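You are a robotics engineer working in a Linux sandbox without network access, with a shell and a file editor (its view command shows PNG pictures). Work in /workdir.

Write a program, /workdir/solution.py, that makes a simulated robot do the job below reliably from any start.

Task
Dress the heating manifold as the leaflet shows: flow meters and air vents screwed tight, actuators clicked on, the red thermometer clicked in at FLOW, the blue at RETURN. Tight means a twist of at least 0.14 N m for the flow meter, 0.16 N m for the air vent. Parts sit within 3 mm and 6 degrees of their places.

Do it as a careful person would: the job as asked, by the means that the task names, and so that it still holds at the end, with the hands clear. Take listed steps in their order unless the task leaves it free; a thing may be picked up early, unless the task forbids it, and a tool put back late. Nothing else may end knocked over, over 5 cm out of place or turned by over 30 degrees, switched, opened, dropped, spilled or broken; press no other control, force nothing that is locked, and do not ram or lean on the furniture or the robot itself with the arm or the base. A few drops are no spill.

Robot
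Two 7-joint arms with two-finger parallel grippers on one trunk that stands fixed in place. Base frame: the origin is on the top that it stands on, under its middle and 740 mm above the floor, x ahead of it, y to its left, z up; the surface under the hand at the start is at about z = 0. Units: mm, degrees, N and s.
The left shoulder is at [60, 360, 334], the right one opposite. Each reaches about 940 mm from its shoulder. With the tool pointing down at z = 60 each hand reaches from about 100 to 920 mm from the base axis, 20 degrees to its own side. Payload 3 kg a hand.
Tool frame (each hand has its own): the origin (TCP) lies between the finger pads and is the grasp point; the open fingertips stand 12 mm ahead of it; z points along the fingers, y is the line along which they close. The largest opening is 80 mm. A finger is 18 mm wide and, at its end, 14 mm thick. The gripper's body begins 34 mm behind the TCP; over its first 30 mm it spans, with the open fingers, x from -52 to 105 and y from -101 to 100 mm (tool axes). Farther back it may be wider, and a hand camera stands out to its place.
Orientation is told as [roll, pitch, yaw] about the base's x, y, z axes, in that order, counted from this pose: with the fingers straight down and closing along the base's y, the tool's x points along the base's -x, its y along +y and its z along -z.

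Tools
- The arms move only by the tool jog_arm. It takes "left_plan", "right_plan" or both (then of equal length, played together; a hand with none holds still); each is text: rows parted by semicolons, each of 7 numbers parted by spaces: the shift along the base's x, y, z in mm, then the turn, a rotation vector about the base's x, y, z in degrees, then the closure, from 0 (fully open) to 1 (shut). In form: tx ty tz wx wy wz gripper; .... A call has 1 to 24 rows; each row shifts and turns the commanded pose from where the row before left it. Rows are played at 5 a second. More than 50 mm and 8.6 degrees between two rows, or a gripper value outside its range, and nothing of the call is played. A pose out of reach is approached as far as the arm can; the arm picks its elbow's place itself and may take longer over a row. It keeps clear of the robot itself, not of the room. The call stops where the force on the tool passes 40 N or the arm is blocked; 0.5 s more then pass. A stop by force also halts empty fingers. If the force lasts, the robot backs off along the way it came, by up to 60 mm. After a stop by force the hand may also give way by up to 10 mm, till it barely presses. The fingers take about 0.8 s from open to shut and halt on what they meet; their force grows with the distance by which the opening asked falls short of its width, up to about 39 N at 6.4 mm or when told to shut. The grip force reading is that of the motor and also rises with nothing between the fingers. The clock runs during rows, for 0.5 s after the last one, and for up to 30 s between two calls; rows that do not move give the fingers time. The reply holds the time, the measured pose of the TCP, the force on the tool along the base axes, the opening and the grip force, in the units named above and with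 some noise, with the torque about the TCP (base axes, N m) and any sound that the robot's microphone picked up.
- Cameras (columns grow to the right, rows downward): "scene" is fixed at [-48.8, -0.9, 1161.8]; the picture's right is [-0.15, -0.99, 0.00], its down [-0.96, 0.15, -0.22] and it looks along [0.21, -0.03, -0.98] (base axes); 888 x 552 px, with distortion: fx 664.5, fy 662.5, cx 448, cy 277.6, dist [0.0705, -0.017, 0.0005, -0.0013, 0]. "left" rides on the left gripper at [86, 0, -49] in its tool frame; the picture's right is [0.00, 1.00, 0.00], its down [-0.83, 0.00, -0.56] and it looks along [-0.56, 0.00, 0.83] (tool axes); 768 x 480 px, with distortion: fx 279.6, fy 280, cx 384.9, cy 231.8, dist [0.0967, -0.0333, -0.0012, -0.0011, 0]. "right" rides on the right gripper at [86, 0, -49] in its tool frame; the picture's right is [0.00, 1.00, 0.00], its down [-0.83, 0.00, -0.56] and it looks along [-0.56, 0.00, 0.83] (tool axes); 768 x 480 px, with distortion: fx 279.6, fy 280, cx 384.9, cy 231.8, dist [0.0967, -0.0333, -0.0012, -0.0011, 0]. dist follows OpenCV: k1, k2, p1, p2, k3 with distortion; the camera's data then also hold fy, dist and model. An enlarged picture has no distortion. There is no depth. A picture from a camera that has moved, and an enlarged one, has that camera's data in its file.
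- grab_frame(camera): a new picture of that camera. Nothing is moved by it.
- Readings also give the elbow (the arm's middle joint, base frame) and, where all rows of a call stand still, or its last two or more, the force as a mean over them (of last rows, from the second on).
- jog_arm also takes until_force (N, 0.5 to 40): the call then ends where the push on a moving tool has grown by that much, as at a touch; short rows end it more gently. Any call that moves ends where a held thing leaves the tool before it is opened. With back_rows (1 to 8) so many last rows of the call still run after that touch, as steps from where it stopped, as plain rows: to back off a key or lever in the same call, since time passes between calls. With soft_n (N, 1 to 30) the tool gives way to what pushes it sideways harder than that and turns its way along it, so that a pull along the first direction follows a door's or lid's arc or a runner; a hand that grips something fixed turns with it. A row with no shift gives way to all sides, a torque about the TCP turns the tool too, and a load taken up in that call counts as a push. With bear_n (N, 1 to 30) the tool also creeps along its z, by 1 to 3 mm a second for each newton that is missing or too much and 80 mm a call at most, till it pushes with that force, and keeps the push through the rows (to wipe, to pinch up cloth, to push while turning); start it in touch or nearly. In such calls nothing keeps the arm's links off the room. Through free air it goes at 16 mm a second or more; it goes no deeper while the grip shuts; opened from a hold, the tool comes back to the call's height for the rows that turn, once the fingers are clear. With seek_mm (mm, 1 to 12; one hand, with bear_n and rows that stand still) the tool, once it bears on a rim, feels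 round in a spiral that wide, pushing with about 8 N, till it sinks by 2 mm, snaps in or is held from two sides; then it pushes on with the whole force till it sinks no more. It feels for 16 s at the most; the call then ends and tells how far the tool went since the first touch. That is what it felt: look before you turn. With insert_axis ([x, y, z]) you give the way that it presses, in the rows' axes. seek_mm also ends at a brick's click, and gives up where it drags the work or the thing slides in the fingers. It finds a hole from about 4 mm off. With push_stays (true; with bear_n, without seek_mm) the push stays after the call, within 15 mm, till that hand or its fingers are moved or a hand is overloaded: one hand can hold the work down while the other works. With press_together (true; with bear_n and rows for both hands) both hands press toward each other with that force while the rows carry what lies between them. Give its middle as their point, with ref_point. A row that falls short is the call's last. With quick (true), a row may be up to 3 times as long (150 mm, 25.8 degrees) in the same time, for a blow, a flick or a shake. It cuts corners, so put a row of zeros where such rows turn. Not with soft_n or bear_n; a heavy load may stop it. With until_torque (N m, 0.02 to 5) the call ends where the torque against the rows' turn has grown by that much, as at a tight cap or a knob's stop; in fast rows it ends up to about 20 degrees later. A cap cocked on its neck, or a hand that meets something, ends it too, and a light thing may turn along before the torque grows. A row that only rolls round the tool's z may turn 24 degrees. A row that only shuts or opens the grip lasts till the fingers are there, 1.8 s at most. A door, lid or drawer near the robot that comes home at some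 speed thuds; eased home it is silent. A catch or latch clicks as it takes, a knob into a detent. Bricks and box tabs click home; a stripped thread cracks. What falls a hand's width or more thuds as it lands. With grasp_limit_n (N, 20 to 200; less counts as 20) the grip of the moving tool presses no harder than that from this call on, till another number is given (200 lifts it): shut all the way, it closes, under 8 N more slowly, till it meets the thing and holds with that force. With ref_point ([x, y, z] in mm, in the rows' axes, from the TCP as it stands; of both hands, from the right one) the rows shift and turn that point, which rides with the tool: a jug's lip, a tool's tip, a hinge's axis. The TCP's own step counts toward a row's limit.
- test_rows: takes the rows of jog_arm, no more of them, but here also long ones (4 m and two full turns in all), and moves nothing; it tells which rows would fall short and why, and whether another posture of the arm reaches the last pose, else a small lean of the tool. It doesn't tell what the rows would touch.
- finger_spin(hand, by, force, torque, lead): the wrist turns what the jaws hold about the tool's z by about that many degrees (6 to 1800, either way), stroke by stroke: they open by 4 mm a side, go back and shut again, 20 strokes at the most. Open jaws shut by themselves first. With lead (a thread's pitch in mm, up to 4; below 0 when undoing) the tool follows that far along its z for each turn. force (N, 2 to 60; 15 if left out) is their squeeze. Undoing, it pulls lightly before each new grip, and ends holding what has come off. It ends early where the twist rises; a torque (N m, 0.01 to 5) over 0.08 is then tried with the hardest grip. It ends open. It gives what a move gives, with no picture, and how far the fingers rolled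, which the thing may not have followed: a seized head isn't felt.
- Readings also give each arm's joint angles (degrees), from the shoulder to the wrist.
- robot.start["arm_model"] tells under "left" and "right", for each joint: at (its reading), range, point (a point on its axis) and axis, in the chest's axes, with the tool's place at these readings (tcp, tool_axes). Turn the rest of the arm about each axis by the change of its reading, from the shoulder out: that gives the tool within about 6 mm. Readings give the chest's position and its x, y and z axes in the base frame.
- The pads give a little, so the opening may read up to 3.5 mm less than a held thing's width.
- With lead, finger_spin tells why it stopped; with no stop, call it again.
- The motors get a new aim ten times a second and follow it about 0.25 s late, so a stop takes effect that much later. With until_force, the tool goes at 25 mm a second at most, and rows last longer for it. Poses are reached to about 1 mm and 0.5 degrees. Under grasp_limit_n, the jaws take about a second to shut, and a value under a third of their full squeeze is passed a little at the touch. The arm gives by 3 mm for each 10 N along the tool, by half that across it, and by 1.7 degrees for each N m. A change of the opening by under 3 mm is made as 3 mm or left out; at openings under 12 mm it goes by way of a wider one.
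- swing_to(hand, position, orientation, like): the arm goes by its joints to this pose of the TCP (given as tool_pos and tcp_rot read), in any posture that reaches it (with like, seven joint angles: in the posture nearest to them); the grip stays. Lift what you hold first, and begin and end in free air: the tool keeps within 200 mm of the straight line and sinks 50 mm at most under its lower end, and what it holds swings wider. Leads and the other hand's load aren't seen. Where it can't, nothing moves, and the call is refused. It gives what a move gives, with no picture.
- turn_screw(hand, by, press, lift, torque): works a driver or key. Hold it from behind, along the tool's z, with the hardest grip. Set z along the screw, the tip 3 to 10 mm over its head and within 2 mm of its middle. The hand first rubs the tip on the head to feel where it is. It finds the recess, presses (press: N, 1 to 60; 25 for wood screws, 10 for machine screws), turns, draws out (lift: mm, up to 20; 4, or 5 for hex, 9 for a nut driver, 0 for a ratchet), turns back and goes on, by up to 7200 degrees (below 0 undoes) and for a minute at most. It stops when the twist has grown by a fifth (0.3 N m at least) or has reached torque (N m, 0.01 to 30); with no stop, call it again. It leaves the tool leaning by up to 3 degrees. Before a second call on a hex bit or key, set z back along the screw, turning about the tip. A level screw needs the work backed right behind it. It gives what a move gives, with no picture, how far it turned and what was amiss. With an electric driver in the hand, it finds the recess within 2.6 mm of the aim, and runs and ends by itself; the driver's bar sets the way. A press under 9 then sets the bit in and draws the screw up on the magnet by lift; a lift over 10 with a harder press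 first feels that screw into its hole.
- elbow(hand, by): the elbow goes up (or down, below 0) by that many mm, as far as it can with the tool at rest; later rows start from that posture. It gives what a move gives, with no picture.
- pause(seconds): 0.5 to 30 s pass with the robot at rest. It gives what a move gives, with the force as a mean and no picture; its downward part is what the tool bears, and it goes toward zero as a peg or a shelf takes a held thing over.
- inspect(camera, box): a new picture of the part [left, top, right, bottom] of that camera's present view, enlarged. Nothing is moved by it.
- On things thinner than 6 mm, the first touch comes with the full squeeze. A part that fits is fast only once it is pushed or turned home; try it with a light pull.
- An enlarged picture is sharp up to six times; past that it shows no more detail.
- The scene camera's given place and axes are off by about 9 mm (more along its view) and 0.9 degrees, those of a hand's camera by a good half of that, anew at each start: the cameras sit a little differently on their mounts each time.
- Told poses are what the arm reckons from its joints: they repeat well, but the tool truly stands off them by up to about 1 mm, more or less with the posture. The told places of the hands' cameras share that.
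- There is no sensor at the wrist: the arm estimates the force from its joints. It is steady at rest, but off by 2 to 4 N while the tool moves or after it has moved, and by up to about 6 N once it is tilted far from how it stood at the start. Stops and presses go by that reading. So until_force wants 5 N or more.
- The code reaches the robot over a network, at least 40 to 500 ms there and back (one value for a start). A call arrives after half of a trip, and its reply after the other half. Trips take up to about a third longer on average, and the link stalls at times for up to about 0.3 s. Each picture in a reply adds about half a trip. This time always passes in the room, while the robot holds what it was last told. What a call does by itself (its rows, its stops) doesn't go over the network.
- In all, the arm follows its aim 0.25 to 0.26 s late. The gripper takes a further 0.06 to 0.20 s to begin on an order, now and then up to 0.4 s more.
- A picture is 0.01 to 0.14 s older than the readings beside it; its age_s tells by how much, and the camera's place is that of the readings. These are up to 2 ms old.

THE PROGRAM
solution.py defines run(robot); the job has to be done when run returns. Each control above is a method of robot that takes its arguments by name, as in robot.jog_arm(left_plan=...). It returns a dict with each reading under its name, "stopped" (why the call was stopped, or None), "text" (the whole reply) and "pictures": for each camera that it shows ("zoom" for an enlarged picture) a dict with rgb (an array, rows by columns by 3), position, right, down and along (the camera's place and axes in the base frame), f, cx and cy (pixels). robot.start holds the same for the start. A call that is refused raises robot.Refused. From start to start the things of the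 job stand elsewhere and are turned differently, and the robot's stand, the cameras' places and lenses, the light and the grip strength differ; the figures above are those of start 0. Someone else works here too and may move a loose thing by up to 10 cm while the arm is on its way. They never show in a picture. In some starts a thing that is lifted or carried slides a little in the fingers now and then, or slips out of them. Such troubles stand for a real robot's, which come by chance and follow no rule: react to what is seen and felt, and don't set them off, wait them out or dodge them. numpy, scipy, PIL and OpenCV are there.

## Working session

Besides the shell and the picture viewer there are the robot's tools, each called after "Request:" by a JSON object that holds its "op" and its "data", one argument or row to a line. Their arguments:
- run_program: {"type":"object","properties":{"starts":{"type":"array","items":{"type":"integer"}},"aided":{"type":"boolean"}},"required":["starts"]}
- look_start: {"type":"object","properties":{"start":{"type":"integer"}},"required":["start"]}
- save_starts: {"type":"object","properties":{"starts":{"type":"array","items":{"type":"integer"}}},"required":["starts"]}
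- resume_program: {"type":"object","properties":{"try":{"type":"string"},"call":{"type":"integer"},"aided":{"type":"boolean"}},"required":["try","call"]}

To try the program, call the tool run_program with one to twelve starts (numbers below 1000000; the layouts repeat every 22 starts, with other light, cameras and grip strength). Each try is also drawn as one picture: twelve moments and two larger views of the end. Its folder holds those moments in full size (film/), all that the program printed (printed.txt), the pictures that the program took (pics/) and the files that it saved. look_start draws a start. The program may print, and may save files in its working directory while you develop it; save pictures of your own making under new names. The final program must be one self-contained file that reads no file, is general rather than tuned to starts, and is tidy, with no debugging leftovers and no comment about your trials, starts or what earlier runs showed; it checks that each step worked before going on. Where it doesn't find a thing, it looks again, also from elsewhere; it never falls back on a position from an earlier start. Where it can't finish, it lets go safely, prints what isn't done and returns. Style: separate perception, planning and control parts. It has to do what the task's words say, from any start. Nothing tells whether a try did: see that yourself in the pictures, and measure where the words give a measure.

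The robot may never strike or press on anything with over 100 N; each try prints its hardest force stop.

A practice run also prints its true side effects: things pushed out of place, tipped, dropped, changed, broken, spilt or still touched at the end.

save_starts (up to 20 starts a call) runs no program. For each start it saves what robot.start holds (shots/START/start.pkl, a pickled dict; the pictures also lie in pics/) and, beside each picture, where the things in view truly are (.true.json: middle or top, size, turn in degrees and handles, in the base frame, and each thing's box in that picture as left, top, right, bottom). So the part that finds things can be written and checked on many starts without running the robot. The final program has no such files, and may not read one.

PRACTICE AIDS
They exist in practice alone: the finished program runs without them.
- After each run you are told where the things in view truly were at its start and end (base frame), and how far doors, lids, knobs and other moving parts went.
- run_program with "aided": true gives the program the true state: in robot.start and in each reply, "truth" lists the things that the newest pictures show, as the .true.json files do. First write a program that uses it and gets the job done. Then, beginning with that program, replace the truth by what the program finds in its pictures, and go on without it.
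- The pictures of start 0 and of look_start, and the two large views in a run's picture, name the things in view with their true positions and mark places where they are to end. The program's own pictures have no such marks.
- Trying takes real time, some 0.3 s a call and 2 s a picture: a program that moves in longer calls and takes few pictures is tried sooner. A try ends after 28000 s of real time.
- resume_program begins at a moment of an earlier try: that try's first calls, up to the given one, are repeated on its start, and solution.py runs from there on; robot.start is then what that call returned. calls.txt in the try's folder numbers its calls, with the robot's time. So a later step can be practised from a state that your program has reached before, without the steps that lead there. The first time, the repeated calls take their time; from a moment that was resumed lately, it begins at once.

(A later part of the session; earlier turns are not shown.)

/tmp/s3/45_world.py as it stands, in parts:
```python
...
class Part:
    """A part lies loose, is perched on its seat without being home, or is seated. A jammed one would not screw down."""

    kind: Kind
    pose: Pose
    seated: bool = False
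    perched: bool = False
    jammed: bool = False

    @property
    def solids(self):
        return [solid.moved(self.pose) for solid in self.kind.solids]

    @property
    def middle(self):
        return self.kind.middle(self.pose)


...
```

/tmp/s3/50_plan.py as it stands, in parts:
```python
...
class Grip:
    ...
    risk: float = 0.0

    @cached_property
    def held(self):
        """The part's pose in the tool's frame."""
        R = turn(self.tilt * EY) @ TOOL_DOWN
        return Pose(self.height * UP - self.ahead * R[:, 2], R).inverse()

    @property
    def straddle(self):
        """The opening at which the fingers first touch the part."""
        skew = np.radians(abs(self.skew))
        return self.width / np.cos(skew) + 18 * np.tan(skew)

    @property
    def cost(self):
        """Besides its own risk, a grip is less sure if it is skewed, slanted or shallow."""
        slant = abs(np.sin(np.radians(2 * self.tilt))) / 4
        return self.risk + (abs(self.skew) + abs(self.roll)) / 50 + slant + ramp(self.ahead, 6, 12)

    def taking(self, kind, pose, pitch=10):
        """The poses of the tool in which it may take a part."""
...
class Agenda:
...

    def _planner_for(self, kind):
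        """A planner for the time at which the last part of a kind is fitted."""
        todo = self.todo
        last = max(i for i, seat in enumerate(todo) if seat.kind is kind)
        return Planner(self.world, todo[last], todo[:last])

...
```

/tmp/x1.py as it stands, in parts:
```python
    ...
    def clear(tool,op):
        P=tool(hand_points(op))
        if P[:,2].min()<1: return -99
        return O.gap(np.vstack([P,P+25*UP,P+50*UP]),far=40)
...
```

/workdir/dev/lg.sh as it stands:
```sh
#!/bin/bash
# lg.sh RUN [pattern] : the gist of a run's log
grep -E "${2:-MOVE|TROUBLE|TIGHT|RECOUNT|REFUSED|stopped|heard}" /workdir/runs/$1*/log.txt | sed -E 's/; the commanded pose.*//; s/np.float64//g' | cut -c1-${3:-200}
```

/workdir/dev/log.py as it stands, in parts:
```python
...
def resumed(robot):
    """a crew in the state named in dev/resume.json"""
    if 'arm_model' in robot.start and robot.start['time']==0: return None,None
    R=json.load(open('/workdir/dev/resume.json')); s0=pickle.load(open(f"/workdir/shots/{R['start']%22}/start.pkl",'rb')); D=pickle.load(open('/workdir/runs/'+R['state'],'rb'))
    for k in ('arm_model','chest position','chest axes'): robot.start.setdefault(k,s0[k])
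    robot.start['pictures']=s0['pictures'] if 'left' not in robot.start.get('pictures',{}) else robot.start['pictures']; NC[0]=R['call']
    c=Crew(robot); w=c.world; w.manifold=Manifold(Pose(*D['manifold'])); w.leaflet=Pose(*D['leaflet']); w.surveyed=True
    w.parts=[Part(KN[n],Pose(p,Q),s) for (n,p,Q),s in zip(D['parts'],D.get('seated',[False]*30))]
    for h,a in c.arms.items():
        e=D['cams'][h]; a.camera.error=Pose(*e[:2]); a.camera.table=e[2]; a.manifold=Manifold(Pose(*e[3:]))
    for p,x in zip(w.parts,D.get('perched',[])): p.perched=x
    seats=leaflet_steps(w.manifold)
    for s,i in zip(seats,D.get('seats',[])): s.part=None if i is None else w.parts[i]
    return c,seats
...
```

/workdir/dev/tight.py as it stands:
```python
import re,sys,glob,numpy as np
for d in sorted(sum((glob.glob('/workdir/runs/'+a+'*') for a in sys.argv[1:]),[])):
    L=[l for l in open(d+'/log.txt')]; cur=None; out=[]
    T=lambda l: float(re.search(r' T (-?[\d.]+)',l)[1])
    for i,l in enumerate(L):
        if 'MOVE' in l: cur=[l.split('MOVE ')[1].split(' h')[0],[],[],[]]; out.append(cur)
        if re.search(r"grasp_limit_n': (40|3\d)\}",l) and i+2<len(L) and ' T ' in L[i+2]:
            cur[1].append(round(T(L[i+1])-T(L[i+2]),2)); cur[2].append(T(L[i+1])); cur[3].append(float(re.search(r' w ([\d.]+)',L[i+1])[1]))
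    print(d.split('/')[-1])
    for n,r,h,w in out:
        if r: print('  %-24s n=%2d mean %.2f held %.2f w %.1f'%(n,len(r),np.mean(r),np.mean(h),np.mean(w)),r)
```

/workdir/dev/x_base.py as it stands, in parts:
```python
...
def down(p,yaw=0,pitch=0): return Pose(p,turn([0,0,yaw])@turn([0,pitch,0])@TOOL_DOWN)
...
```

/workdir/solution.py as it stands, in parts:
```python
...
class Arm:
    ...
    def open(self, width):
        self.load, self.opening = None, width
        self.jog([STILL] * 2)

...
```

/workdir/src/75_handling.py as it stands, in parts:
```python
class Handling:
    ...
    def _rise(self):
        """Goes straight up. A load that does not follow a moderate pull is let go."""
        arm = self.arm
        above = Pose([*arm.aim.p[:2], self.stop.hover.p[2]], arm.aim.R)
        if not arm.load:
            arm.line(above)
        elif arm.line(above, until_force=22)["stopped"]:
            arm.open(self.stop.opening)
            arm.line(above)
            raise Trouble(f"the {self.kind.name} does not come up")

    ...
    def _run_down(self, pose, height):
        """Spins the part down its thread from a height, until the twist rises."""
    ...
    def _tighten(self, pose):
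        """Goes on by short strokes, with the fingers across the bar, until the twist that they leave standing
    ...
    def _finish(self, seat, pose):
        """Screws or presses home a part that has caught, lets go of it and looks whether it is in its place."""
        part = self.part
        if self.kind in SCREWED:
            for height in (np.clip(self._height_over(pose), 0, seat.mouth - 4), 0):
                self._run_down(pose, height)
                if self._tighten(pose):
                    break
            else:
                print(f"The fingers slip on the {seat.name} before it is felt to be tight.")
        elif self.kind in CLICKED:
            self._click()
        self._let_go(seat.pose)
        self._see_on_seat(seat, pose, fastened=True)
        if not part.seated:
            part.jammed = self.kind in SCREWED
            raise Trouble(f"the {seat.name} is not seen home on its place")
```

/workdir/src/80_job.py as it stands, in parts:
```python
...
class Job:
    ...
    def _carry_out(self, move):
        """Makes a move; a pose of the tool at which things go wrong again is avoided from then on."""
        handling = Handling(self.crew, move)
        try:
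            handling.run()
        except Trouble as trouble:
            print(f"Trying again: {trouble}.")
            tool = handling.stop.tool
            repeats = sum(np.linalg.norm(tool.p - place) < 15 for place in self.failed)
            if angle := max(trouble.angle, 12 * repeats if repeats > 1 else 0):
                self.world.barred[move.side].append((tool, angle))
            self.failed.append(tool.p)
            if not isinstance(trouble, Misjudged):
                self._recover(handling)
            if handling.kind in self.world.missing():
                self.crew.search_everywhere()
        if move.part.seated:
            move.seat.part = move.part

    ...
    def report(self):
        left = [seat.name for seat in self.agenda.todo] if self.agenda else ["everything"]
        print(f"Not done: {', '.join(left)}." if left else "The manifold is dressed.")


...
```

View /workdir/runs/064_start97/film.png

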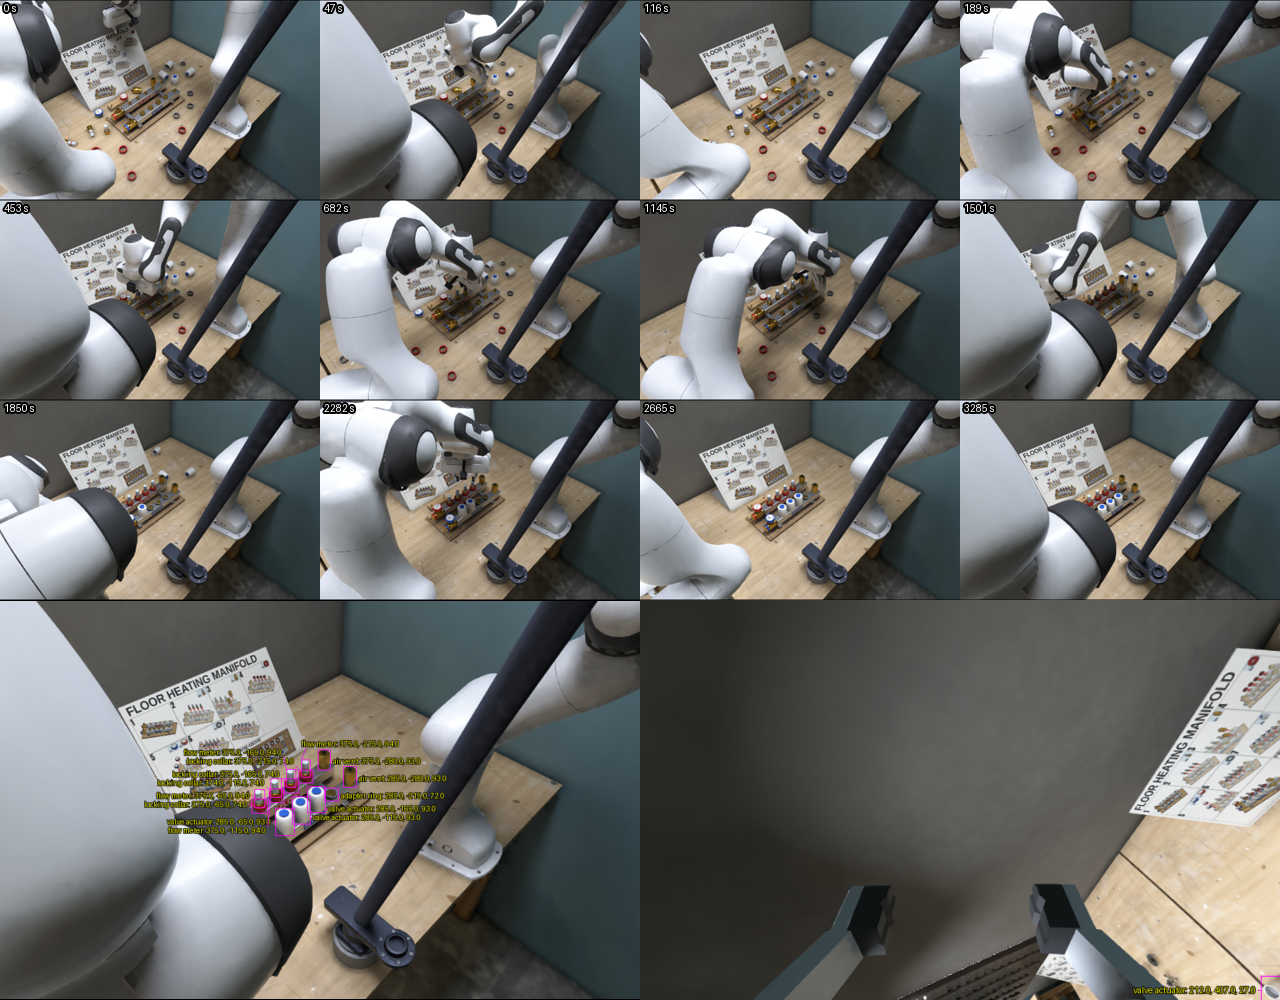

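```bash
cd /workdir && dev/L 064_start97 504 525 260
```

```text
[504]   locate_fitted air vent d=[-0.3 -0.2  0.1] ang=0.8 s=0.87
[504] MOVE locking collar 1 right h20 t0 s0 r0 [232.1  94.6   8. ] tilt 0 -> [375.  -64.9  79.5] cost 0.0 0.5 cpu 99
[505]   swing_to l  t=1266 [ 502.  -165.3  332. ] F [3.  1.4 0.2] w 46.1 q7 -169.8 T -0.41 
[506]   swing_to l  t=1270 [459.4 334.1 869.3] F [-0.4  4.5  3.4] w 46.1 q7 -98.2 T -0.57 
[507]   swing_to l  t=1271 [386.  387.7 914.9] F [0.8 6.1 4. ] w 46.1 q7 -89.4 T -0.85 
[508]   jog_arm r  t=1272 [ 385.4 -331.5  916. ] F [-6.6  5.1 -3.3] w 48.0 q7 -89.8 T -0.16 
[509]   swing_to r  t=1275 [261.3 105.4 115. ] F [ 0.8 -0.7  0.2] w 48.0 q7 -23.7 T 0.05 
[510]   swing_to r  t=1276 [231.8  94.7  85.1] F [ 2.1  0.1 -0.6] w 48.0 q7 -20.8 T 0.06 
[511]   jog_arm r  t=1277 [231.8  94.7  85. ] F [ 2.1  0.1 -0.5] w 48.0 q7 -21.0 T 0.06 
[512]   locate_resting locking collar d=[1.4 0.4 0. ] ang=0.0 s=0.93
[513]   jog_arm r  t=1278 [233.2  94.6  77.3] F [ 2.   0.2 -0.4] w 48.0 q7 -21.1 T 0.08 
[514] * jog_arm r {'until_force': 14} t=1281 [233.2  95.   19.8] F [0.9 0.1 1.1] w 48.0 q7 -20.7 T 0.09 
[515] * jog_arm r {'grasp_limit_n': 200} t=1283 [233.2  95.   19.8] F [ 0.9 -0.1  1. ] w 32.3 q7 -20.4 T 0.0 
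[516] * jog_arm r {'until_force': 22} t=1286 [233.2  94.3  79.7] F [ 2.2 -0.5 -0.7] w 21.4 q7 -20.2 T 0.06 stopped in row 3 (right hand): the held thing left the tool
[517]   jog_arm r  t=1287 [233.2  94.1  79.7] F [ 2.2 -0.4 -0.7] w 48.0 q7 -20.2 T 0.06 
[518]   jog_arm r  t=1288 [234.2  94.9  85. ] F [ 2.4  0.2 -0.9] w 48.0 q7 -20.3 T -0.18 
[518] TROUBLE the locking collar does not come up
[519]   swing_to r  t=1290 [246.7  96.6 143.5] F [ 2.9 -0.7  0.3] w 48.0 q7 14.7 T -0.01 
[520]   swing_to r  t=1291 [240.7  97.9 176.5] F [ 4.1  0.2 -0.4] w 48.0 q7 30.2 T -0.12 
[521]   jog_arm r  t=1292 [240.7  98.  176.4] F [ 4.   0.1 -0.3] w 48.0 q7 30.1 T -0.13 
[523]   swing_to r  t=1294 [234.3 102.2 176.6] F [2.7 1.  0. ] w 48.0 q7 -9.4 T -0.03 
[524]   jog_arm r  t=1294 [234.4 102.1 176.6] F [2.7 1.1 0. ] w 48.0 q7 -9.3 T -0.02 
[525] RECOUNT gone [] new [('locking collar', [236.0, 86.0, 8.0], 0)] missing [] cpu 101
[525] MOVE locking collar 1 right h20 t0 s0 r0 [236.4  85.6   8. ] tilt 0 -> [375.  -64.9  79.5] cost 0.0 0.5 cpu 103
```

Request:
{"op": "run_program", "data": {
  "starts": [98,100,102,103,104]
}}

```text
start 98: the program ran to its end; ended at 2187 s after 969 calls; force stops 1, the hardest at 40 N; side effects: none; picture: runs/069_start98/film.png
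truly, at the start (base frame, mm): locking collar middle [410.0, 419.0, 8.0], turned 73.0 degrees; adapter ring middle [87.0, -141.0, 6.0], turned -89.0 degrees; locking collar middle [366.0, 307.0, 8.0], turned -44.0 degrees; adapter ring middle [537.0, -270.0, 6.0], turned 67.0 degrees; locking collar middle [606.0, 339.0, 8.0], turned -25.0 degrees; adapter ring middle [374.0, -190.0, 6.0], turned -24.0 degrees; flow meter middle [283.0, 266.0, 11.0], turned -31.0 degrees; valve actuator middle [262.0, -210.0, 27.0], turned -87.0 degrees; flow meter middle [184.0, 412.0, 11.0], turned 141.0 degrees; valve actuator middle [291.0, -278.0, 21.0], turned -129.0 degrees; flow meter middle [424.0, 292.0, 28.0], turned -96.0 degrees; valve actuator middle [454.0, -214.0, 27.0], turned -89.0 degrees; flow meter middle [330.0, 390.0, 11.0], turned 74.0 degrees; valve actuator middle [417.0, -283.0, 21.0], turned 6.0 degrees; air vent middle [474.0, 26.0, 16.0], turned 8.0 degrees; red thermometer middle [465.0, 107.0, 22.0], turned -90.0 degrees
truly, at the end (base frame, mm): locking collar middle [375.0, 134.0, 74.0], turned -45.0 degrees; adapter ring middle [285.0, -15.0, 72.0], turned -69.0 degrees; locking collar middle [376.0, 85.0, 74.0], turned 123.0 degrees; locking collar middle [375.0, -16.0, 74.0], turned 68.0 degrees; locking collar middle [375.0, 35.0, 74.0], turned -55.0 degrees; flow meter middle [375.0, 85.0, 94.0], turned -125.0 degrees; valve actuator middle [285.0, 85.0, 93.0], turned -63.0 degrees; flow meter middle [375.0, -15.0, 94.0], turned 28.0 degrees; valve actuator middle [285.0, -15.0, 93.0], turned -47.0 degrees; flow meter middle [375.0, 135.0, 94.0], turned 120.0 degrees; valve actuator middle [285.0, 135.0, 93.0], turned -41.0 degrees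; flow meter middle [375.0, 35.0, 94.0], turned -82.0 degrees; valve actuator middle [285.0, 35.0, 93.0], turned 44.0 degrees; air vent middle [285.0, -80.0, 93.0], turned 135.0 degrees; red thermometer middle [375.0, 204.0, 84.0], turned 162.0 degrees; air vent middle [375.0, -80.0, 93.0], turned -22.0 degrees
Trying again: the flow meter slipped out of the fingers.
Trying again: the flow meter slipped out of the fingers.
Trying again: the actuator slipped out of the fingers.
The manifold is dressed.
calls 969 t 2187.3 cpu 186

start 100: the program ran to its end; ended at 2225 s after 970 calls; force stops 0; side effects: none; picture: runs/069_start100/film.png
truly, at the start (base frame, mm): locking collar middle [147.0, -156.0, 8.0], turned 43.0 degrees; adapter ring middle [204.0, -415.0, 6.0], turned 96.0 degrees; locking collar middle [430.0, 104.0, 8.0], turned -108.0 degrees; adapter ring middle [446.0, -397.0, 6.0], turned -2.0 degrees; locking collar middle [215.0, 82.0, 8.0], turned 49.0 degrees; adapter ring middle [208.0, -91.0, 6.0], turned 128.0 degrees; locking collar middle [142.0, -76.0, 8.0], turned 179.0 degrees; adapter ring middle [180.0, -233.0, 6.0], turned 160.0 degrees; flow meter middle [350.0, 132.0, 28.0], turned -82.0 degrees; valve actuator middle [277.0, -402.0, 27.0], turned -94.0 degrees; flow meter middle [287.0, 241.0, 11.0], turned 131.0 degrees; valve actuator middle [377.0, -464.0, 21.0], turned -62.0 degrees; flow meter middle [286.0, 138.0, 28.0], turned -117.0 degrees; valve actuator middle [548.0, -415.0, 21.0], turned -178.0 degrees; flow meter middle [479.0, 194.0, 11.0], turned 92.0 degrees; valve actuator middle [513.0, -523.0, 21.0], turned 8.0 degrees
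truly, at the end (base frame, mm): locking collar middle [375.0, -165.0, 74.0], turned -127.0 degrees; locking collar middle [374.0, -65.0, 74.0], turned -149.0 degrees; locking collar middle [375.0, -115.0, 74.0], turned 6.0 degrees; locking collar middle [375.0, -215.0, 74.0], turned 127.0 degrees; flow meter middle [375.0, -65.0, 94.0], turned 110.0 degrees; valve actuator middle [285.0, -65.0, 93.0], turned -108.0 degrees; flow meter middle [375.0, -215.0, 94.0], turned 21.0 degrees; valve actuator middle [285.0, -165.0, 93.0], turned 14.0 degrees; flow meter middle [375.0, -115.0, 94.0], turned -99.0 degrees; valve actuator middle [285.0, -215.0, 93.0], turned -5.0 degrees; flow meter middle [375.0, -165.0, 94.0], turned -81.0 degrees; valve actuator middle [285.0, -115.0, 93.0], turned 52.0 degrees; air vent middle [375.0, -280.0, 93.0], turned -178.0 degrees; red thermometer middle [375.0, 4.0, 84.0], turned 158.0 degrees; air vent middle [285.0, -280.0, 93.0], turned -85.0 degrees; blue thermometer middle [285.0, 4.0, 85.0], turned 144.0 degrees
Trying again: the air vent is not where it was expected.
The manifold is dressed.
calls 970 t 2225.2 cpu 200

start 102: the program ran to its end; ended at 2201 s after 962 calls; force stops 0; side effects: none; picture: runs/069_start102/film.png
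truly, at the start (base frame, mm): locking collar middle [402.0, 248.0, 8.0], turned -14.0 degrees; adapter ring middle [168.0, -118.0, 6.0], turned 8.0 degrees; locking collar middle [519.0, 111.0, 8.0], turned -174.0 degrees; adapter ring middle [145.0, -234.0, 6.0], turned 155.0 degrees; locking collar middle [91.0, -113.0, 8.0], turned 34.0 degrees; adapter ring middle [180.0, -179.0, 6.0], turned -1.0 degrees; locking collar middle [203.0, 24.0, 8.0], turned -78.0 degrees; adapter ring middle [186.0, -449.0, 6.0], turned -43.0 degrees; flow meter middle [141.0, 99.0, 11.0], turned -147.0 degrees; valve actuator middle [304.0, -401.0, 21.0], turned 37.0 degrees; flow meter middle [226.0, 177.0, 11.0], turned -138.0 degrees; valve actuator middle [376.0, -551.0, 21.0], turned -167.0 degrees; flow meter middle [403.0, 71.0, 11.0], turned -43.0 degrees; valve actuator middle [397.0, -377.0, 27.0], turned -80.0 degrees; flow meter middle [389.0, 175.0, 28.0], turned -86.0 degrees; valve actuator middle [445.0, -455.0, 21.0], turned -179.0 degrees
truly, at the end (base frame, mm): locking collar middle [375.0, -115.0, 74.0], turned -135.0 degrees; adapter ring middle [285.0, -115.0, 72.0], turned 178.0 degrees; locking collar middle [375.0, -64.0, 74.0], turned 151.0 degrees; adapter ring middle [285.0, -215.0, 72.0], turned -106.0 degrees; locking collar middle [375.0, -215.0, 74.0], turned -38.0 degrees; adapter ring middle [285.0, -66.0, 72.0], turned -115.0 degrees; locking collar middle [375.0, -164.0, 74.0], turned 163.0 degrees; adapter ring middle [285.0, -165.0, 72.0], turned -124.0 degrees; flow meter middle [375.0, -165.0, 94.0], turned -59.0 degrees; valve actuator middle [285.0, -165.0, 93.0], turned -46.0 degrees; flow meter middle [375.0, -115.0, 94.0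], turned -21.0 degrees; valve actuator middle [285.0, -115.0, 93.0], turned 62.0 degrees; flow meter middle [375.0, -215.0, 94.0], turned -48.0 degrees; valve actuator middle [285.0, -65.0, 93.0], turned -83.0 degrees; flow meter middle [375.0, -65.0, 94.0], turned 106.0 degrees; valve actuator middle [285.0, -215.0, 93.0], turned 24.0 degrees
Trying again: the fingers met something on their way to the locking collar.
The manifold is dressed.
calls 961 t 2201.1 cpu 211

start 103: the program ran to its end; ended at 2312 s after 1035 calls; force stops 0; side effects: none; picture: runs/069_start103/film.png
truly, at the start (base frame, mm): locking collar middle [170.0, -78.0, 8.0], turned 101.0 degrees; adapter ring middle [503.0, -264.0, 6.0], turned 118.0 degrees; locking collar middle [170.0, 242.0, 8.0], turned 173.0 degrees; adapter ring middle [454.0, -415.0, 6.0], turned 14.0 degrees; locking collar middle [189.0, 75.0, 8.0], turned -150.0 degrees; adapter ring middle [135.0, -244.0, 6.0], turned 114.0 degrees; locking collar middle [210.0, 350.0, 8.0], turned -45.0 degrees; adapter ring middle [125.0, -167.0, 6.0], turned -42.0 degrees; flow meter middle [340.0, 213.0, 11.0], turned -11.0 degrees; valve actuator middle [265.0, -272.0, 21.0], turned 90.0 degrees; flow meter middle [233.0, 203.0, 11.0], turned -171.0 degrees; valve actuator middle [320.0, -396.0, 27.0], turned -108.0 degrees; flow meter middle [414.0, 195.0, 28.0], turned -112.0 degrees; valve actuator middle [394.0, -291.0, 21.0], turned 57.0 degrees; flow meter middle [374.0, 303.0, 11.0], turned 143.0 degrees; valve actuator middle [581.0, -334.0, 21.0], turned -95.0 degrees
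truly, at the end (base frame, mm): locking collar middle [375.0, -15.0, 74.0], turned -179.0 degrees; adapter ring middle [285.0, -15.0, 72.0], turned 68.0 degrees; locking collar middle [376.0, -66.0, 74.0], turned 71.0 degrees; adapter ring middle [285.0, 35.0, 72.0], turned 135.0 degrees; locking collar middle [375.0, -115.0, 74.0], turned 109.0 degrees; locking collar middle [375.0, 34.0, 74.0], turned -125.0 degrees; adapter ring middle [285.0, -65.0, 72.0], turned 138.0 degrees; flow meter middle [375.0, -115.0, 94.0], turned -49.0 degrees; valve actuator middle [285.0, -115.0, 93.0], turned -50.0 degrees; flow meter middle [375.0, -65.0, 94.0], turned -41.0 degrees; valve actuator middle [285.0, 35.0, 93.0], turned -132.0 degrees; flow meter middle [375.0, 35.0, 94.0], turned -117.0 degrees; valve actuator middle [285.0, -65.0, 93.0], turned 16.0 degrees; flow meter middle [375.0, -15.0, 94.0], turned -42.0 degrees; valve actuator middle [285.0, -15.0, 93.0], turned 112.0 degrees; air vent middle [285.0, -180.0, 93.0], turned -25.0 degrees
The manifold is dressed.
calls 1035 t 2312.3 cpu 215

start 104: the program ran to its end; ended at 2060 s after 994 calls; force stops 0; side effects: none; picture: runs/069_start104/film.png
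truly, at the start (base frame, mm): locking collar middle [182.0, -34.0, 8.0], turned -76.0 degrees; adapter ring middle [181.0, -201.0, 6.0], turned 83.0 degrees; locking collar middle [432.0, 395.0, 8.0], turned -5.0 degrees; adapter ring middle [62.0, -239.0, 6.0], turned 33.0 degrees; locking collar middle [569.0, 246.0, 8.0], turned 64.0 degrees; adapter ring middle [412.0, -242.0, 6.0], turned -142.0 degrees; locking collar middle [109.0, 242.0, 8.0], turned 115.0 degrees; adapter ring middle [174.0, -385.0, 6.0], turned 55.0 degrees; flow meter middle [298.0, 246.0, 28.0], turned -65.0 degrees; valve actuator middle [316.0, -278.0, 21.0], turned -160.0 degrees; flow meter middle [438.0, 294.0, 11.0], turned 28.0 degrees; valve actuator middle [358.0, -357.0, 27.0], turned -107.0 degrees; flow meter middle [427.0, 159.0, 11.0], turned 157.0 degrees; valve actuator middle [527.0, -332.0, 21.0], turned 111.0 degrees; flow meter middle [458.0, 238.0, 11.0], turned 42.0 degrees; valve actuator middle [439.0, -421.0, 21.0], turned 14.0 degrees
truly, at the end (base frame, mm): locking collar middle [375.0, -66.0, 74.0], turned -57.0 degrees; adapter ring middle [285.0, 35.0, 72.0], turned 69.0 degrees; locking collar middle [374.0, -15.0, 74.0], turned -125.0 degrees; adapter ring middle [285.0, -115.0, 72.0], turned -136.0 degrees; locking collar middle [375.0, 35.0, 74.0], turned 32.0 degrees; adapter ring middle [285.0, -15.0, 72.0], turned 169.0 degrees; locking collar middle [375.0, -115.0, 74.0], turned 105.0 degrees; adapter ring middle [285.0, -65.0, 72.0], turned -125.0 degrees; flow meter middle [375.0, 35.0, 94.0], turned -102.0 degrees; valve actuator middle [285.0, -115.0, 93.0], turned -21.0 degrees; flow meter middle [375.0, -65.0, 94.0], turned -87.0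 degrees; valve actuator middle [285.0, 35.0, 93.0], turned -72.0 degrees; flow meter middle [375.0, -115.0, 94.0], turned -125.0 degrees; valve actuator middle [285.0, -65.0, 93.0], turned 25.0 degrees; flow meter middle [375.0, -15.0, 94.0], turned -87.0 degrees; valve actuator middle [285.0, -15.0, 93.0], turned 112.0 degrees
Trying again: the flow meter slipped out of the fingers.
Trying again: the actuator slipped out of the fingers.
The manifold is dressed.
calls 992 t 2060.1 cpu 175
```

```bash
cd /workdir && python dev/tight.py 069 | cut -c1-130; dev/lg.sh 069_start98 'stopped in|TROUBLE' 330 | grep -v until_force; dev/lg.sh 069_start102 'TROUBLE' 200
```

```text
069_start100
  flow meter 1 left        n= 3 mean 0.29 held 0.31 w 22.9 [0.33, 0.34, 0.2]
  flow meter 2 right       n= 3 mean 0.26 held 0.31 w 23.1 [0.29, 0.26, 0.22]
  flow meter 3 left        n= 3 mean 0.30 held 0.33 w 22.9 [0.23, 0.31, 0.35]
  flow meter 4 right       n= 3 mean 0.30 held 0.28 w 22.9 [0.3, 0.31, 0.3]
  air vent at FLOW left    n= 3 mean 0.38 held 0.39 w 31.4 [0.38, 0.39, 0.38]
  air vent at RETURN left  n= 3 mean 0.42 held 0.41 w 31.3 [0.35, 0.52, 0.39]
069_start102
  flow meter 1 left        n= 3 mean 0.20 held 0.21 w 23.0 [0.16, 0.22, 0.23]
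  flow meter 2 right       n= 3 mean 0.20 held 0.21 w 23.0 [0.1, 0.25, 0.24]
  flow meter 3 right       n= 3 mean 0.21 held 0.11 w 23.0 [0.22, 0.18, 0.22]
  flow meter 4 right       n= 3 mean 0.29 held 0.24 w 23.0 [0.35, 0.27, 0.24]
  air vent at FLOW left    n= 3 mean 0.46 held 0.46 w 31.4 [0.49, 0.55, 0.34]
  air vent at RETURN left  n= 3 mean 0.36 held 0.40 w 31.4 [0.36, 0.43, 0.3]
069_start103
  flow meter 1 right       n= 3 mean 0.22 held 0.20 w 23.0 [0.2, 0.22, 0.25]
  flow meter 2 left        n= 3 mean 0.26 held 0.18 w 23.1 [0.38, 0.21, 0.2]
  flow meter 3 left        n= 3 mean 0.22 held 0.14 w 22.9 [0.21, 0.2, 0.25]
  flow meter 4 left        n= 3 mean 0.20 held 0.15 w 23.1 [0.21, 0.17, 0.21]
  air vent at FLOW right   n= 3 mean 0.40 held 0.46 w 31.5 [0.39, 0.46, 0.36]
  air vent at RETURN left  n= 3 mean 0.38 held 0.33 w 31.3 [0.42, 0.39, 0.33]
069_start104
  flow meter 1 right       n= 3 mean 0.23 held 0.17 w 23.2 [0.13, 0.26, 0.3]
  flow meter 2 left        n= 3 mean 0.27 held 0.32 w 23.1 [0.35, 0.32, 0.14]
  flow meter 3 left        n= 3 mean 0.27 held 0.25 w 23.1 [0.33, 0.34, 0.15]
  flow meter 4 right       n= 3 mean 0.24 held 0.22 w 23.1 [0.21, 0.21, 0.3]
  air vent at FLOW right   n= 3 mean 0.47 held 0.39 w 31.3 [0.49, 0.48, 0.45]
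  air vent at RETURN left  n= 3 mean 0.39 held 0.42 w 31.2 [0.52, 0.35, 0.3]
069_start98
  flow meter 1 left        n= 3 mean 0.20 held 0.33 w 23.0 [0.2, 0.19, 0.21]
  flow meter 2 right       n= 3 mean 0.22 held 0.21 w 23.1 [0.22, 0.21, 0.22]
  flow meter 3 left        n= 3 mean 0.23 held 0.24 w 23.2 [0.14, 0.25, 0.29]
  flow meter 4 left        n= 3 mean 0.19 held 0.18 w 23.1 [0.19, 0.18, 0.2]
  air vent at FLOW right   n= 3 mean 0.49 held 0.32 w 31.4 [0.56, 0.46, 0.45]
  air vent at RETURN right n= 5 mean 0.31 held 0.18 w 31.4 [0.42, 0.4, 0.01, 0.34, 0.4]
[154] TROUBLE the flow meter slipped out of the fingers
[333] TROUBLE the flow meter slipped out of the fingers
[523] * jog_arm r  t=1382 [285.1 -78.7 103.5] F [-0.8 -1.  -0.5] w 31.4 q7 -39.8 T -0.14 stopped in row 4 (right hand): the force on the tool passed its limit at 40 N (the readings are from after the stop)
[916] * jog_arm l  t=2092 [ 281.3 -249.3   61.5] F [ 3.6 -2.7  1.7] w 7.4 q7 41.7 T -0.32 stopped in row 3 (left hand): the held thing left the tool
[916] TROUBLE the actuator slipped out of the fingers
[483] TROUBLE the fingers met something on their way to the locking collar
[816] TROUBLE swing_to was refused: it found no way there; nothing moved
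```

```bash
cd /workdir && dev/L 069_start98 508 535 250; dev/L 069_start102 470 495 250
```

```text
[509]   jog_arm r  t=1358 [285.1 -79.9 105. ] F [ 0.8  0.1 -1.1] w 48.4 q7 -41.8 T -0.14 
[510]   jog_arm r  t=1360 [285.  -79.8 105. ] F [-0.5  0.1 -1.3] w 42.4 q7 -40.5 T -0.04 
[511]   jog_arm r  t=1361 [285.4 -78.1 105.1] F [ 0.2 -0.9 -2.5] w 42.4 q7 -39.5 T -0.23 
[512] * jog_arm r {'until_force': 10} t=1362 [285.4 -78.2 104.2] F [ 1.9 -0.4 -0.7] w 42.4 q7 -39.3 T -0.06 
[513]   jog_arm r  t=1364 [285.6 -78.3 104. ] F [-0.3 -0.6 -1.1] w 42.4 q7 -65.1 T -0.11 
[514] * jog_arm r {'grasp_limit_n': 31} t=1365 [284.7 -78.8 103.7] F [-3.  -1.9 -0.2] w 31.2 q7 -65.1 T -0.14 
[515]   jog_arm r  t=1368 [286.2 -77.2 103.4] F [ 2.9  2.5 -1.6] w 31.4 q7 -15.0 T 0.34 
[516]   jog_arm r  t=1370 [286.2 -77.3 103.3] F [ 1.  -1.1 -1.6] w 42.2 q7 -15.0 T -0.08 
[517]   jog_arm r  t=1372 [285.7 -78.5 103.6] F [ 0.  -1.2 -1.8] w 42.2 q7 -64.2 T -0.11 
[518] * jog_arm r {'grasp_limit_n': 31} t=1373 [284.6 -79.  103.2] F [-2.1 -1.6 -1.4] w 31.3 q7 -64.2 T -0.15 
[519]   jog_arm r  t=1376 [285.7 -78.4 103.5] F [ 0.1 -0.2 -0.3] w 31.3 q7 -19.9 T 0.2 
[520]   jog_arm r  t=1377 [285.8 -78.4 103.4] F [ 1.4 -0.5 -1.6] w 42.2 q7 -18.9 T -0.2 
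[521]   jog_arm r  t=1379 [285.8 -78.2 103.1] F [ 0.6 -0.8 -1.3] w 42.2 q7 -64.5 T -0.18 
[522] * jog_arm r {'grasp_limit_n': 31} t=1380 [284.6 -79.  103.2] F [-2.5 -0.9 -2.7] w 31.4 q7 -64.5 T -0.03 
[523] * jog_arm r  t=1382 [285.1 -78.7 103.5] F [-0.8 -1.  -0.5] w 31.4 q7 -39.8 T -0.14 stopped in row 4 (right hand): the force on the tool passed its limit at 40 N (the readings are from after the stop)
[524]   jog_arm r  t=1383 [285.1 -78.7 103.4] F [-0.1 -0.5 -0.4] w 42.5 q7 -39.8 T -0.15 
[525]   jog_arm r  t=1384 [285.1 -78.6 103.2] F [ 2.2 -0.6 -1.3] w 42.5 q7 -64.1 T -0.11 
[526] * jog_arm r {'grasp_limit_n': 31} t=1386 [284.6 -78.9 103.2] F [-0.1 -1.3 -2. ] w 31.3 q7 -64.0 T -0.08 
[527]   jog_arm r  t=1388 [286.3 -77.6 103.8] F [ 0.2  3.4 -2.3] w 31.4 q7 -15.0 T 0.21 
[528]   jog_arm r  t=1390 [285.7 -78.6 103.2] F [-0.1  0.1 -2. ] w 42.2 q7 -13.5 T -0.13 
[529]   jog_arm r  t=1392 [284.5 -78.7 103.3] F [ 0.8  0.9 -1.5] w 42.2 q7 -63.5 T -0.13 
[530] * jog_arm r {'grasp_limit_n': 31} t=1393 [284.7 -78.8 103.9] F [-0.6 -1.2  0.6] w 31.2 q7 -63.7 T -0.17 
[531]   jog_arm r  t=1396 [285.6 -78.8 103.7] F [ 0.8  0.2 -2.3] w 31.3 q7 -19.5 T 0.31 
[532]   jog_arm r  t=1397 [285.6 -78.8 103.7] F [ 0.7  1.1 -0.9] w 42.2 q7 -18.5 T -0.09 
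[533]   jog_arm r  t=1398 [285.6 -78.8 103.7] F [ 0.7  1.2 -0.9] w 46.3 q7 -18.5 T -0.08 
[534]   jog_arm r  t=1399 [284.9 -78.4 162.1] F [ 0.6  0.4 -2. ] w 46.3 q7 -24.8 T -0.17 
[535]   locate_fitted air vent d=[-0.2 -0.8 -0.5] ang=0.8 s=0.83
[535] MOVE locking collar 1 left h20 t0 s0 r0 [409.2 418.3   8. ] tilt 0 -> [374.4 135.2  79.5] cost 0.1 0.5 cpu 138
[470]   jog_arm l  t=1274 [ 285.4 -279.5  103.3] F [-0.1 -0.8  1.8] w 46.2 q7 -23.1 T 0.08 
[471]   jog_arm l  t=1275 [ 286.  -280.3  162.1] F [-0.8 -0.8 -0.2] w 46.2 q7 -24.1 T 0.11 
[472]   locate_fitted air vent d=[ 0.3  1.  -0.4] ang=1.2 s=0.83
[472] MOVE locking collar 1 right h20 t0 s0 r0 [521.2 111.6   8. ] tilt 0 -> [376.1 -64.5  79.5] cost -0.0 0.5 cpu 139
[473]   swing_to l  t=1279 [ 539.1 -120.9  450.5] F [-0.7  0.3  2.1] w 46.2 q7 -46.3 T -0.09 
[474]   swing_to l  t=1282 [384.6 389.7 916.2] F [-1.9 -0.2  2.8] w 46.2 q7 -89.3 T -0.2 
[475]   jog_arm r  t=1284 [ 386.1 -331.1  914.9] F [ 0.6 -0.8  0. ] w 48.1 q7 -89.8 T -0.33 
[476]   swing_to r  t=1286 [612.6 -86.8 596.6] F [ 0.3  0.2 -0.2] w 48.1 q7 -66.3 T -0.12 
[477]   swing_to r  t=1288 [568.1  79.  300.8] F [ 1.  -0.2  0.6] w 48.1 q7 -49.6 T 0.0 
[478]   swing_to r  t=1289 [520.8 111.8 200. ] F [ 0.6  0.3 -0.1] w 48.1 q7 -43.3 T 0.03 
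[479]   swing_to r  t=1290 [521.6 111.5  84.8] F [-0.1 -1.7  0.5] w 48.1 q7 -43.8 T 0.08 
[480]   jog_arm r  t=1291 [521.6 111.5  84.6] F [-0.2 -2.1  0.6] w 48.1 q7 -43.8 T 0.04 
[481]   locate_resting locking collar d=[-0.8 -1.   0. ] ang=0.0 s=0.93
[482]   jog_arm r  t=1293 [520.6 110.2  77. ] F [-0.2 -1.4  0.8] w 48.1 q7 -43.7 T 0.02 
[483] * jog_arm r {'until_force': 14} t=1296 [522.7 111.4  26.2] F [ 0.  -3.4 11.4] w 47.9 q7 -43.8 T 0.25 
[483] TROUBLE the fingers met something on their way to the locking collar
[484]   jog_arm r  t=1298 [520.4 110.8  79. ] F [-1.3 -2.3 -0.5] w 48.1 q7 -43.2 T -0.02 
[485]   swing_to r  t=1299 [520.5 110.8 199.8] F [ 0.2 -0.8 -0.8] w 48.1 q7 -43.3 T 0.0 
[486]   swing_to r  t=1302 [529.6 111.5 176.9] F [-0.8 -2.9  0.2] w 48.1 q7 35.1 T 0.0 
[487]   jog_arm r  t=1303 [529.5 111.7 177. ] F [-0.9 -2.9  0.1] w 48.1 q7 35.1 T 0.06 
[489]   swing_to r  t=1306 [522.6 116.  174.3] F [-0.7 -1.7 -2. ] w 48.1 q7 -25.8 T -0.17 
[490]   swing_to r  t=1307 [522.4 118.2 176.5] F [-1.9 -0.5 -0.9] w 48.1 q7 -34.2 T -0.11 
[491]   jog_arm r  t=1308 [522.3 118.4 176.6] F [-1.8 -0.5 -1.2] w 48.1 q7 -34.1 T -0.15 
[492] RECOUNT gone [('locking collar', [520.0, 111.0, 8.0], 0)] new [('locking collar', [471.0, 98.0, 8.0], 0)] missing [] cpu 141
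[492] MOVE locking collar 1 right h20 t0 s0 r0 [470.7  97.6   8. ] tilt 0 -> [376.1 -64.5  79.5] cost -0.0 0.5 cpu 142
[493]   jog_arm r  t=1312 [522.3 118.4 176.6] F [-1.9 -0.5 -1. ] w 48.1 q7 -34.1 T -0.14 
[494]   swing_to r  t=1314 [480.1 109.8  99.3] F [0.9 1.1 0.8] w 48.1 q7 -39.3 T 0.15 
[495]   swing_to r  t=1315 [471.1  97.3  84.7] F [-2.3 -1.6  1.1] w 48.1 q7 -41.0 T 0.04 
```

```bash
cd /workdir && grep -l -i "crack" runs/*/log.txt | head; python - <<'EOF'
import sys; sys.path.insert(0,'/workdir/dev'); from sub import *
sub('src/45_world.py','''    """A part lies loose, is perched on its seat without being home, or is seated. A jammed one would not screw down."""
''','''    """A part lies loose, is perched on its seat without being home, or is seated.
    A jammed one would not screw down, and a slack one is down but was not felt to be tight."""
''')
sub('src/45_world.py','''    jammed: bool = False
''','''    jammed: bool = False
    slack: bool = False
''')
sub('src/75_handling.py','''                self._run_down(pose, height)
                if self._tighten(pose):
                    break
            else:
                print(f"The fingers slip on the {seat.name} before it is felt to be tight.")
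''','''                self._run_down(pose, height)
                part.slack = not self._tighten(pose)
                if not part.slack:
                    break
''')
sub('src/75_handling.py','does not come up")','does not come up with the hand")')
sub('src/80_job.py','''        left = [seat.name for seat in self.agenda.todo] if self.agenda else ["everything"]
''','''        left = self.agenda.undone if self.agenda else ["everything"]
''')
sub('src/80_job.py','''        except Trouble as trouble:
            print(f"Giving up: {trouble}.")''','''        except Exception as fault:  # Whatever ends a step, the hands still let go and move clear.
            print(f"Giving up: {fault}.")''')
sub('src/50_plan.py','''    def _planner_for(self, kind):''','''    @property
    def undone(self):
        slack = [f"tightening the {seat.name}" for seat in self.seats if seat.part and seat.part.slack]
        return slack + [f"fitting the {seat.name}" for seat in self.todo]

    def _planner_for(self, kind):''')
EOF
awk 'length>120' src/*.py; dev/mk.sh dev/log.py dev/t_job.py; python -c "import ast;ast.parse(open('solution.py').read())"
```

```text
(no output)
```

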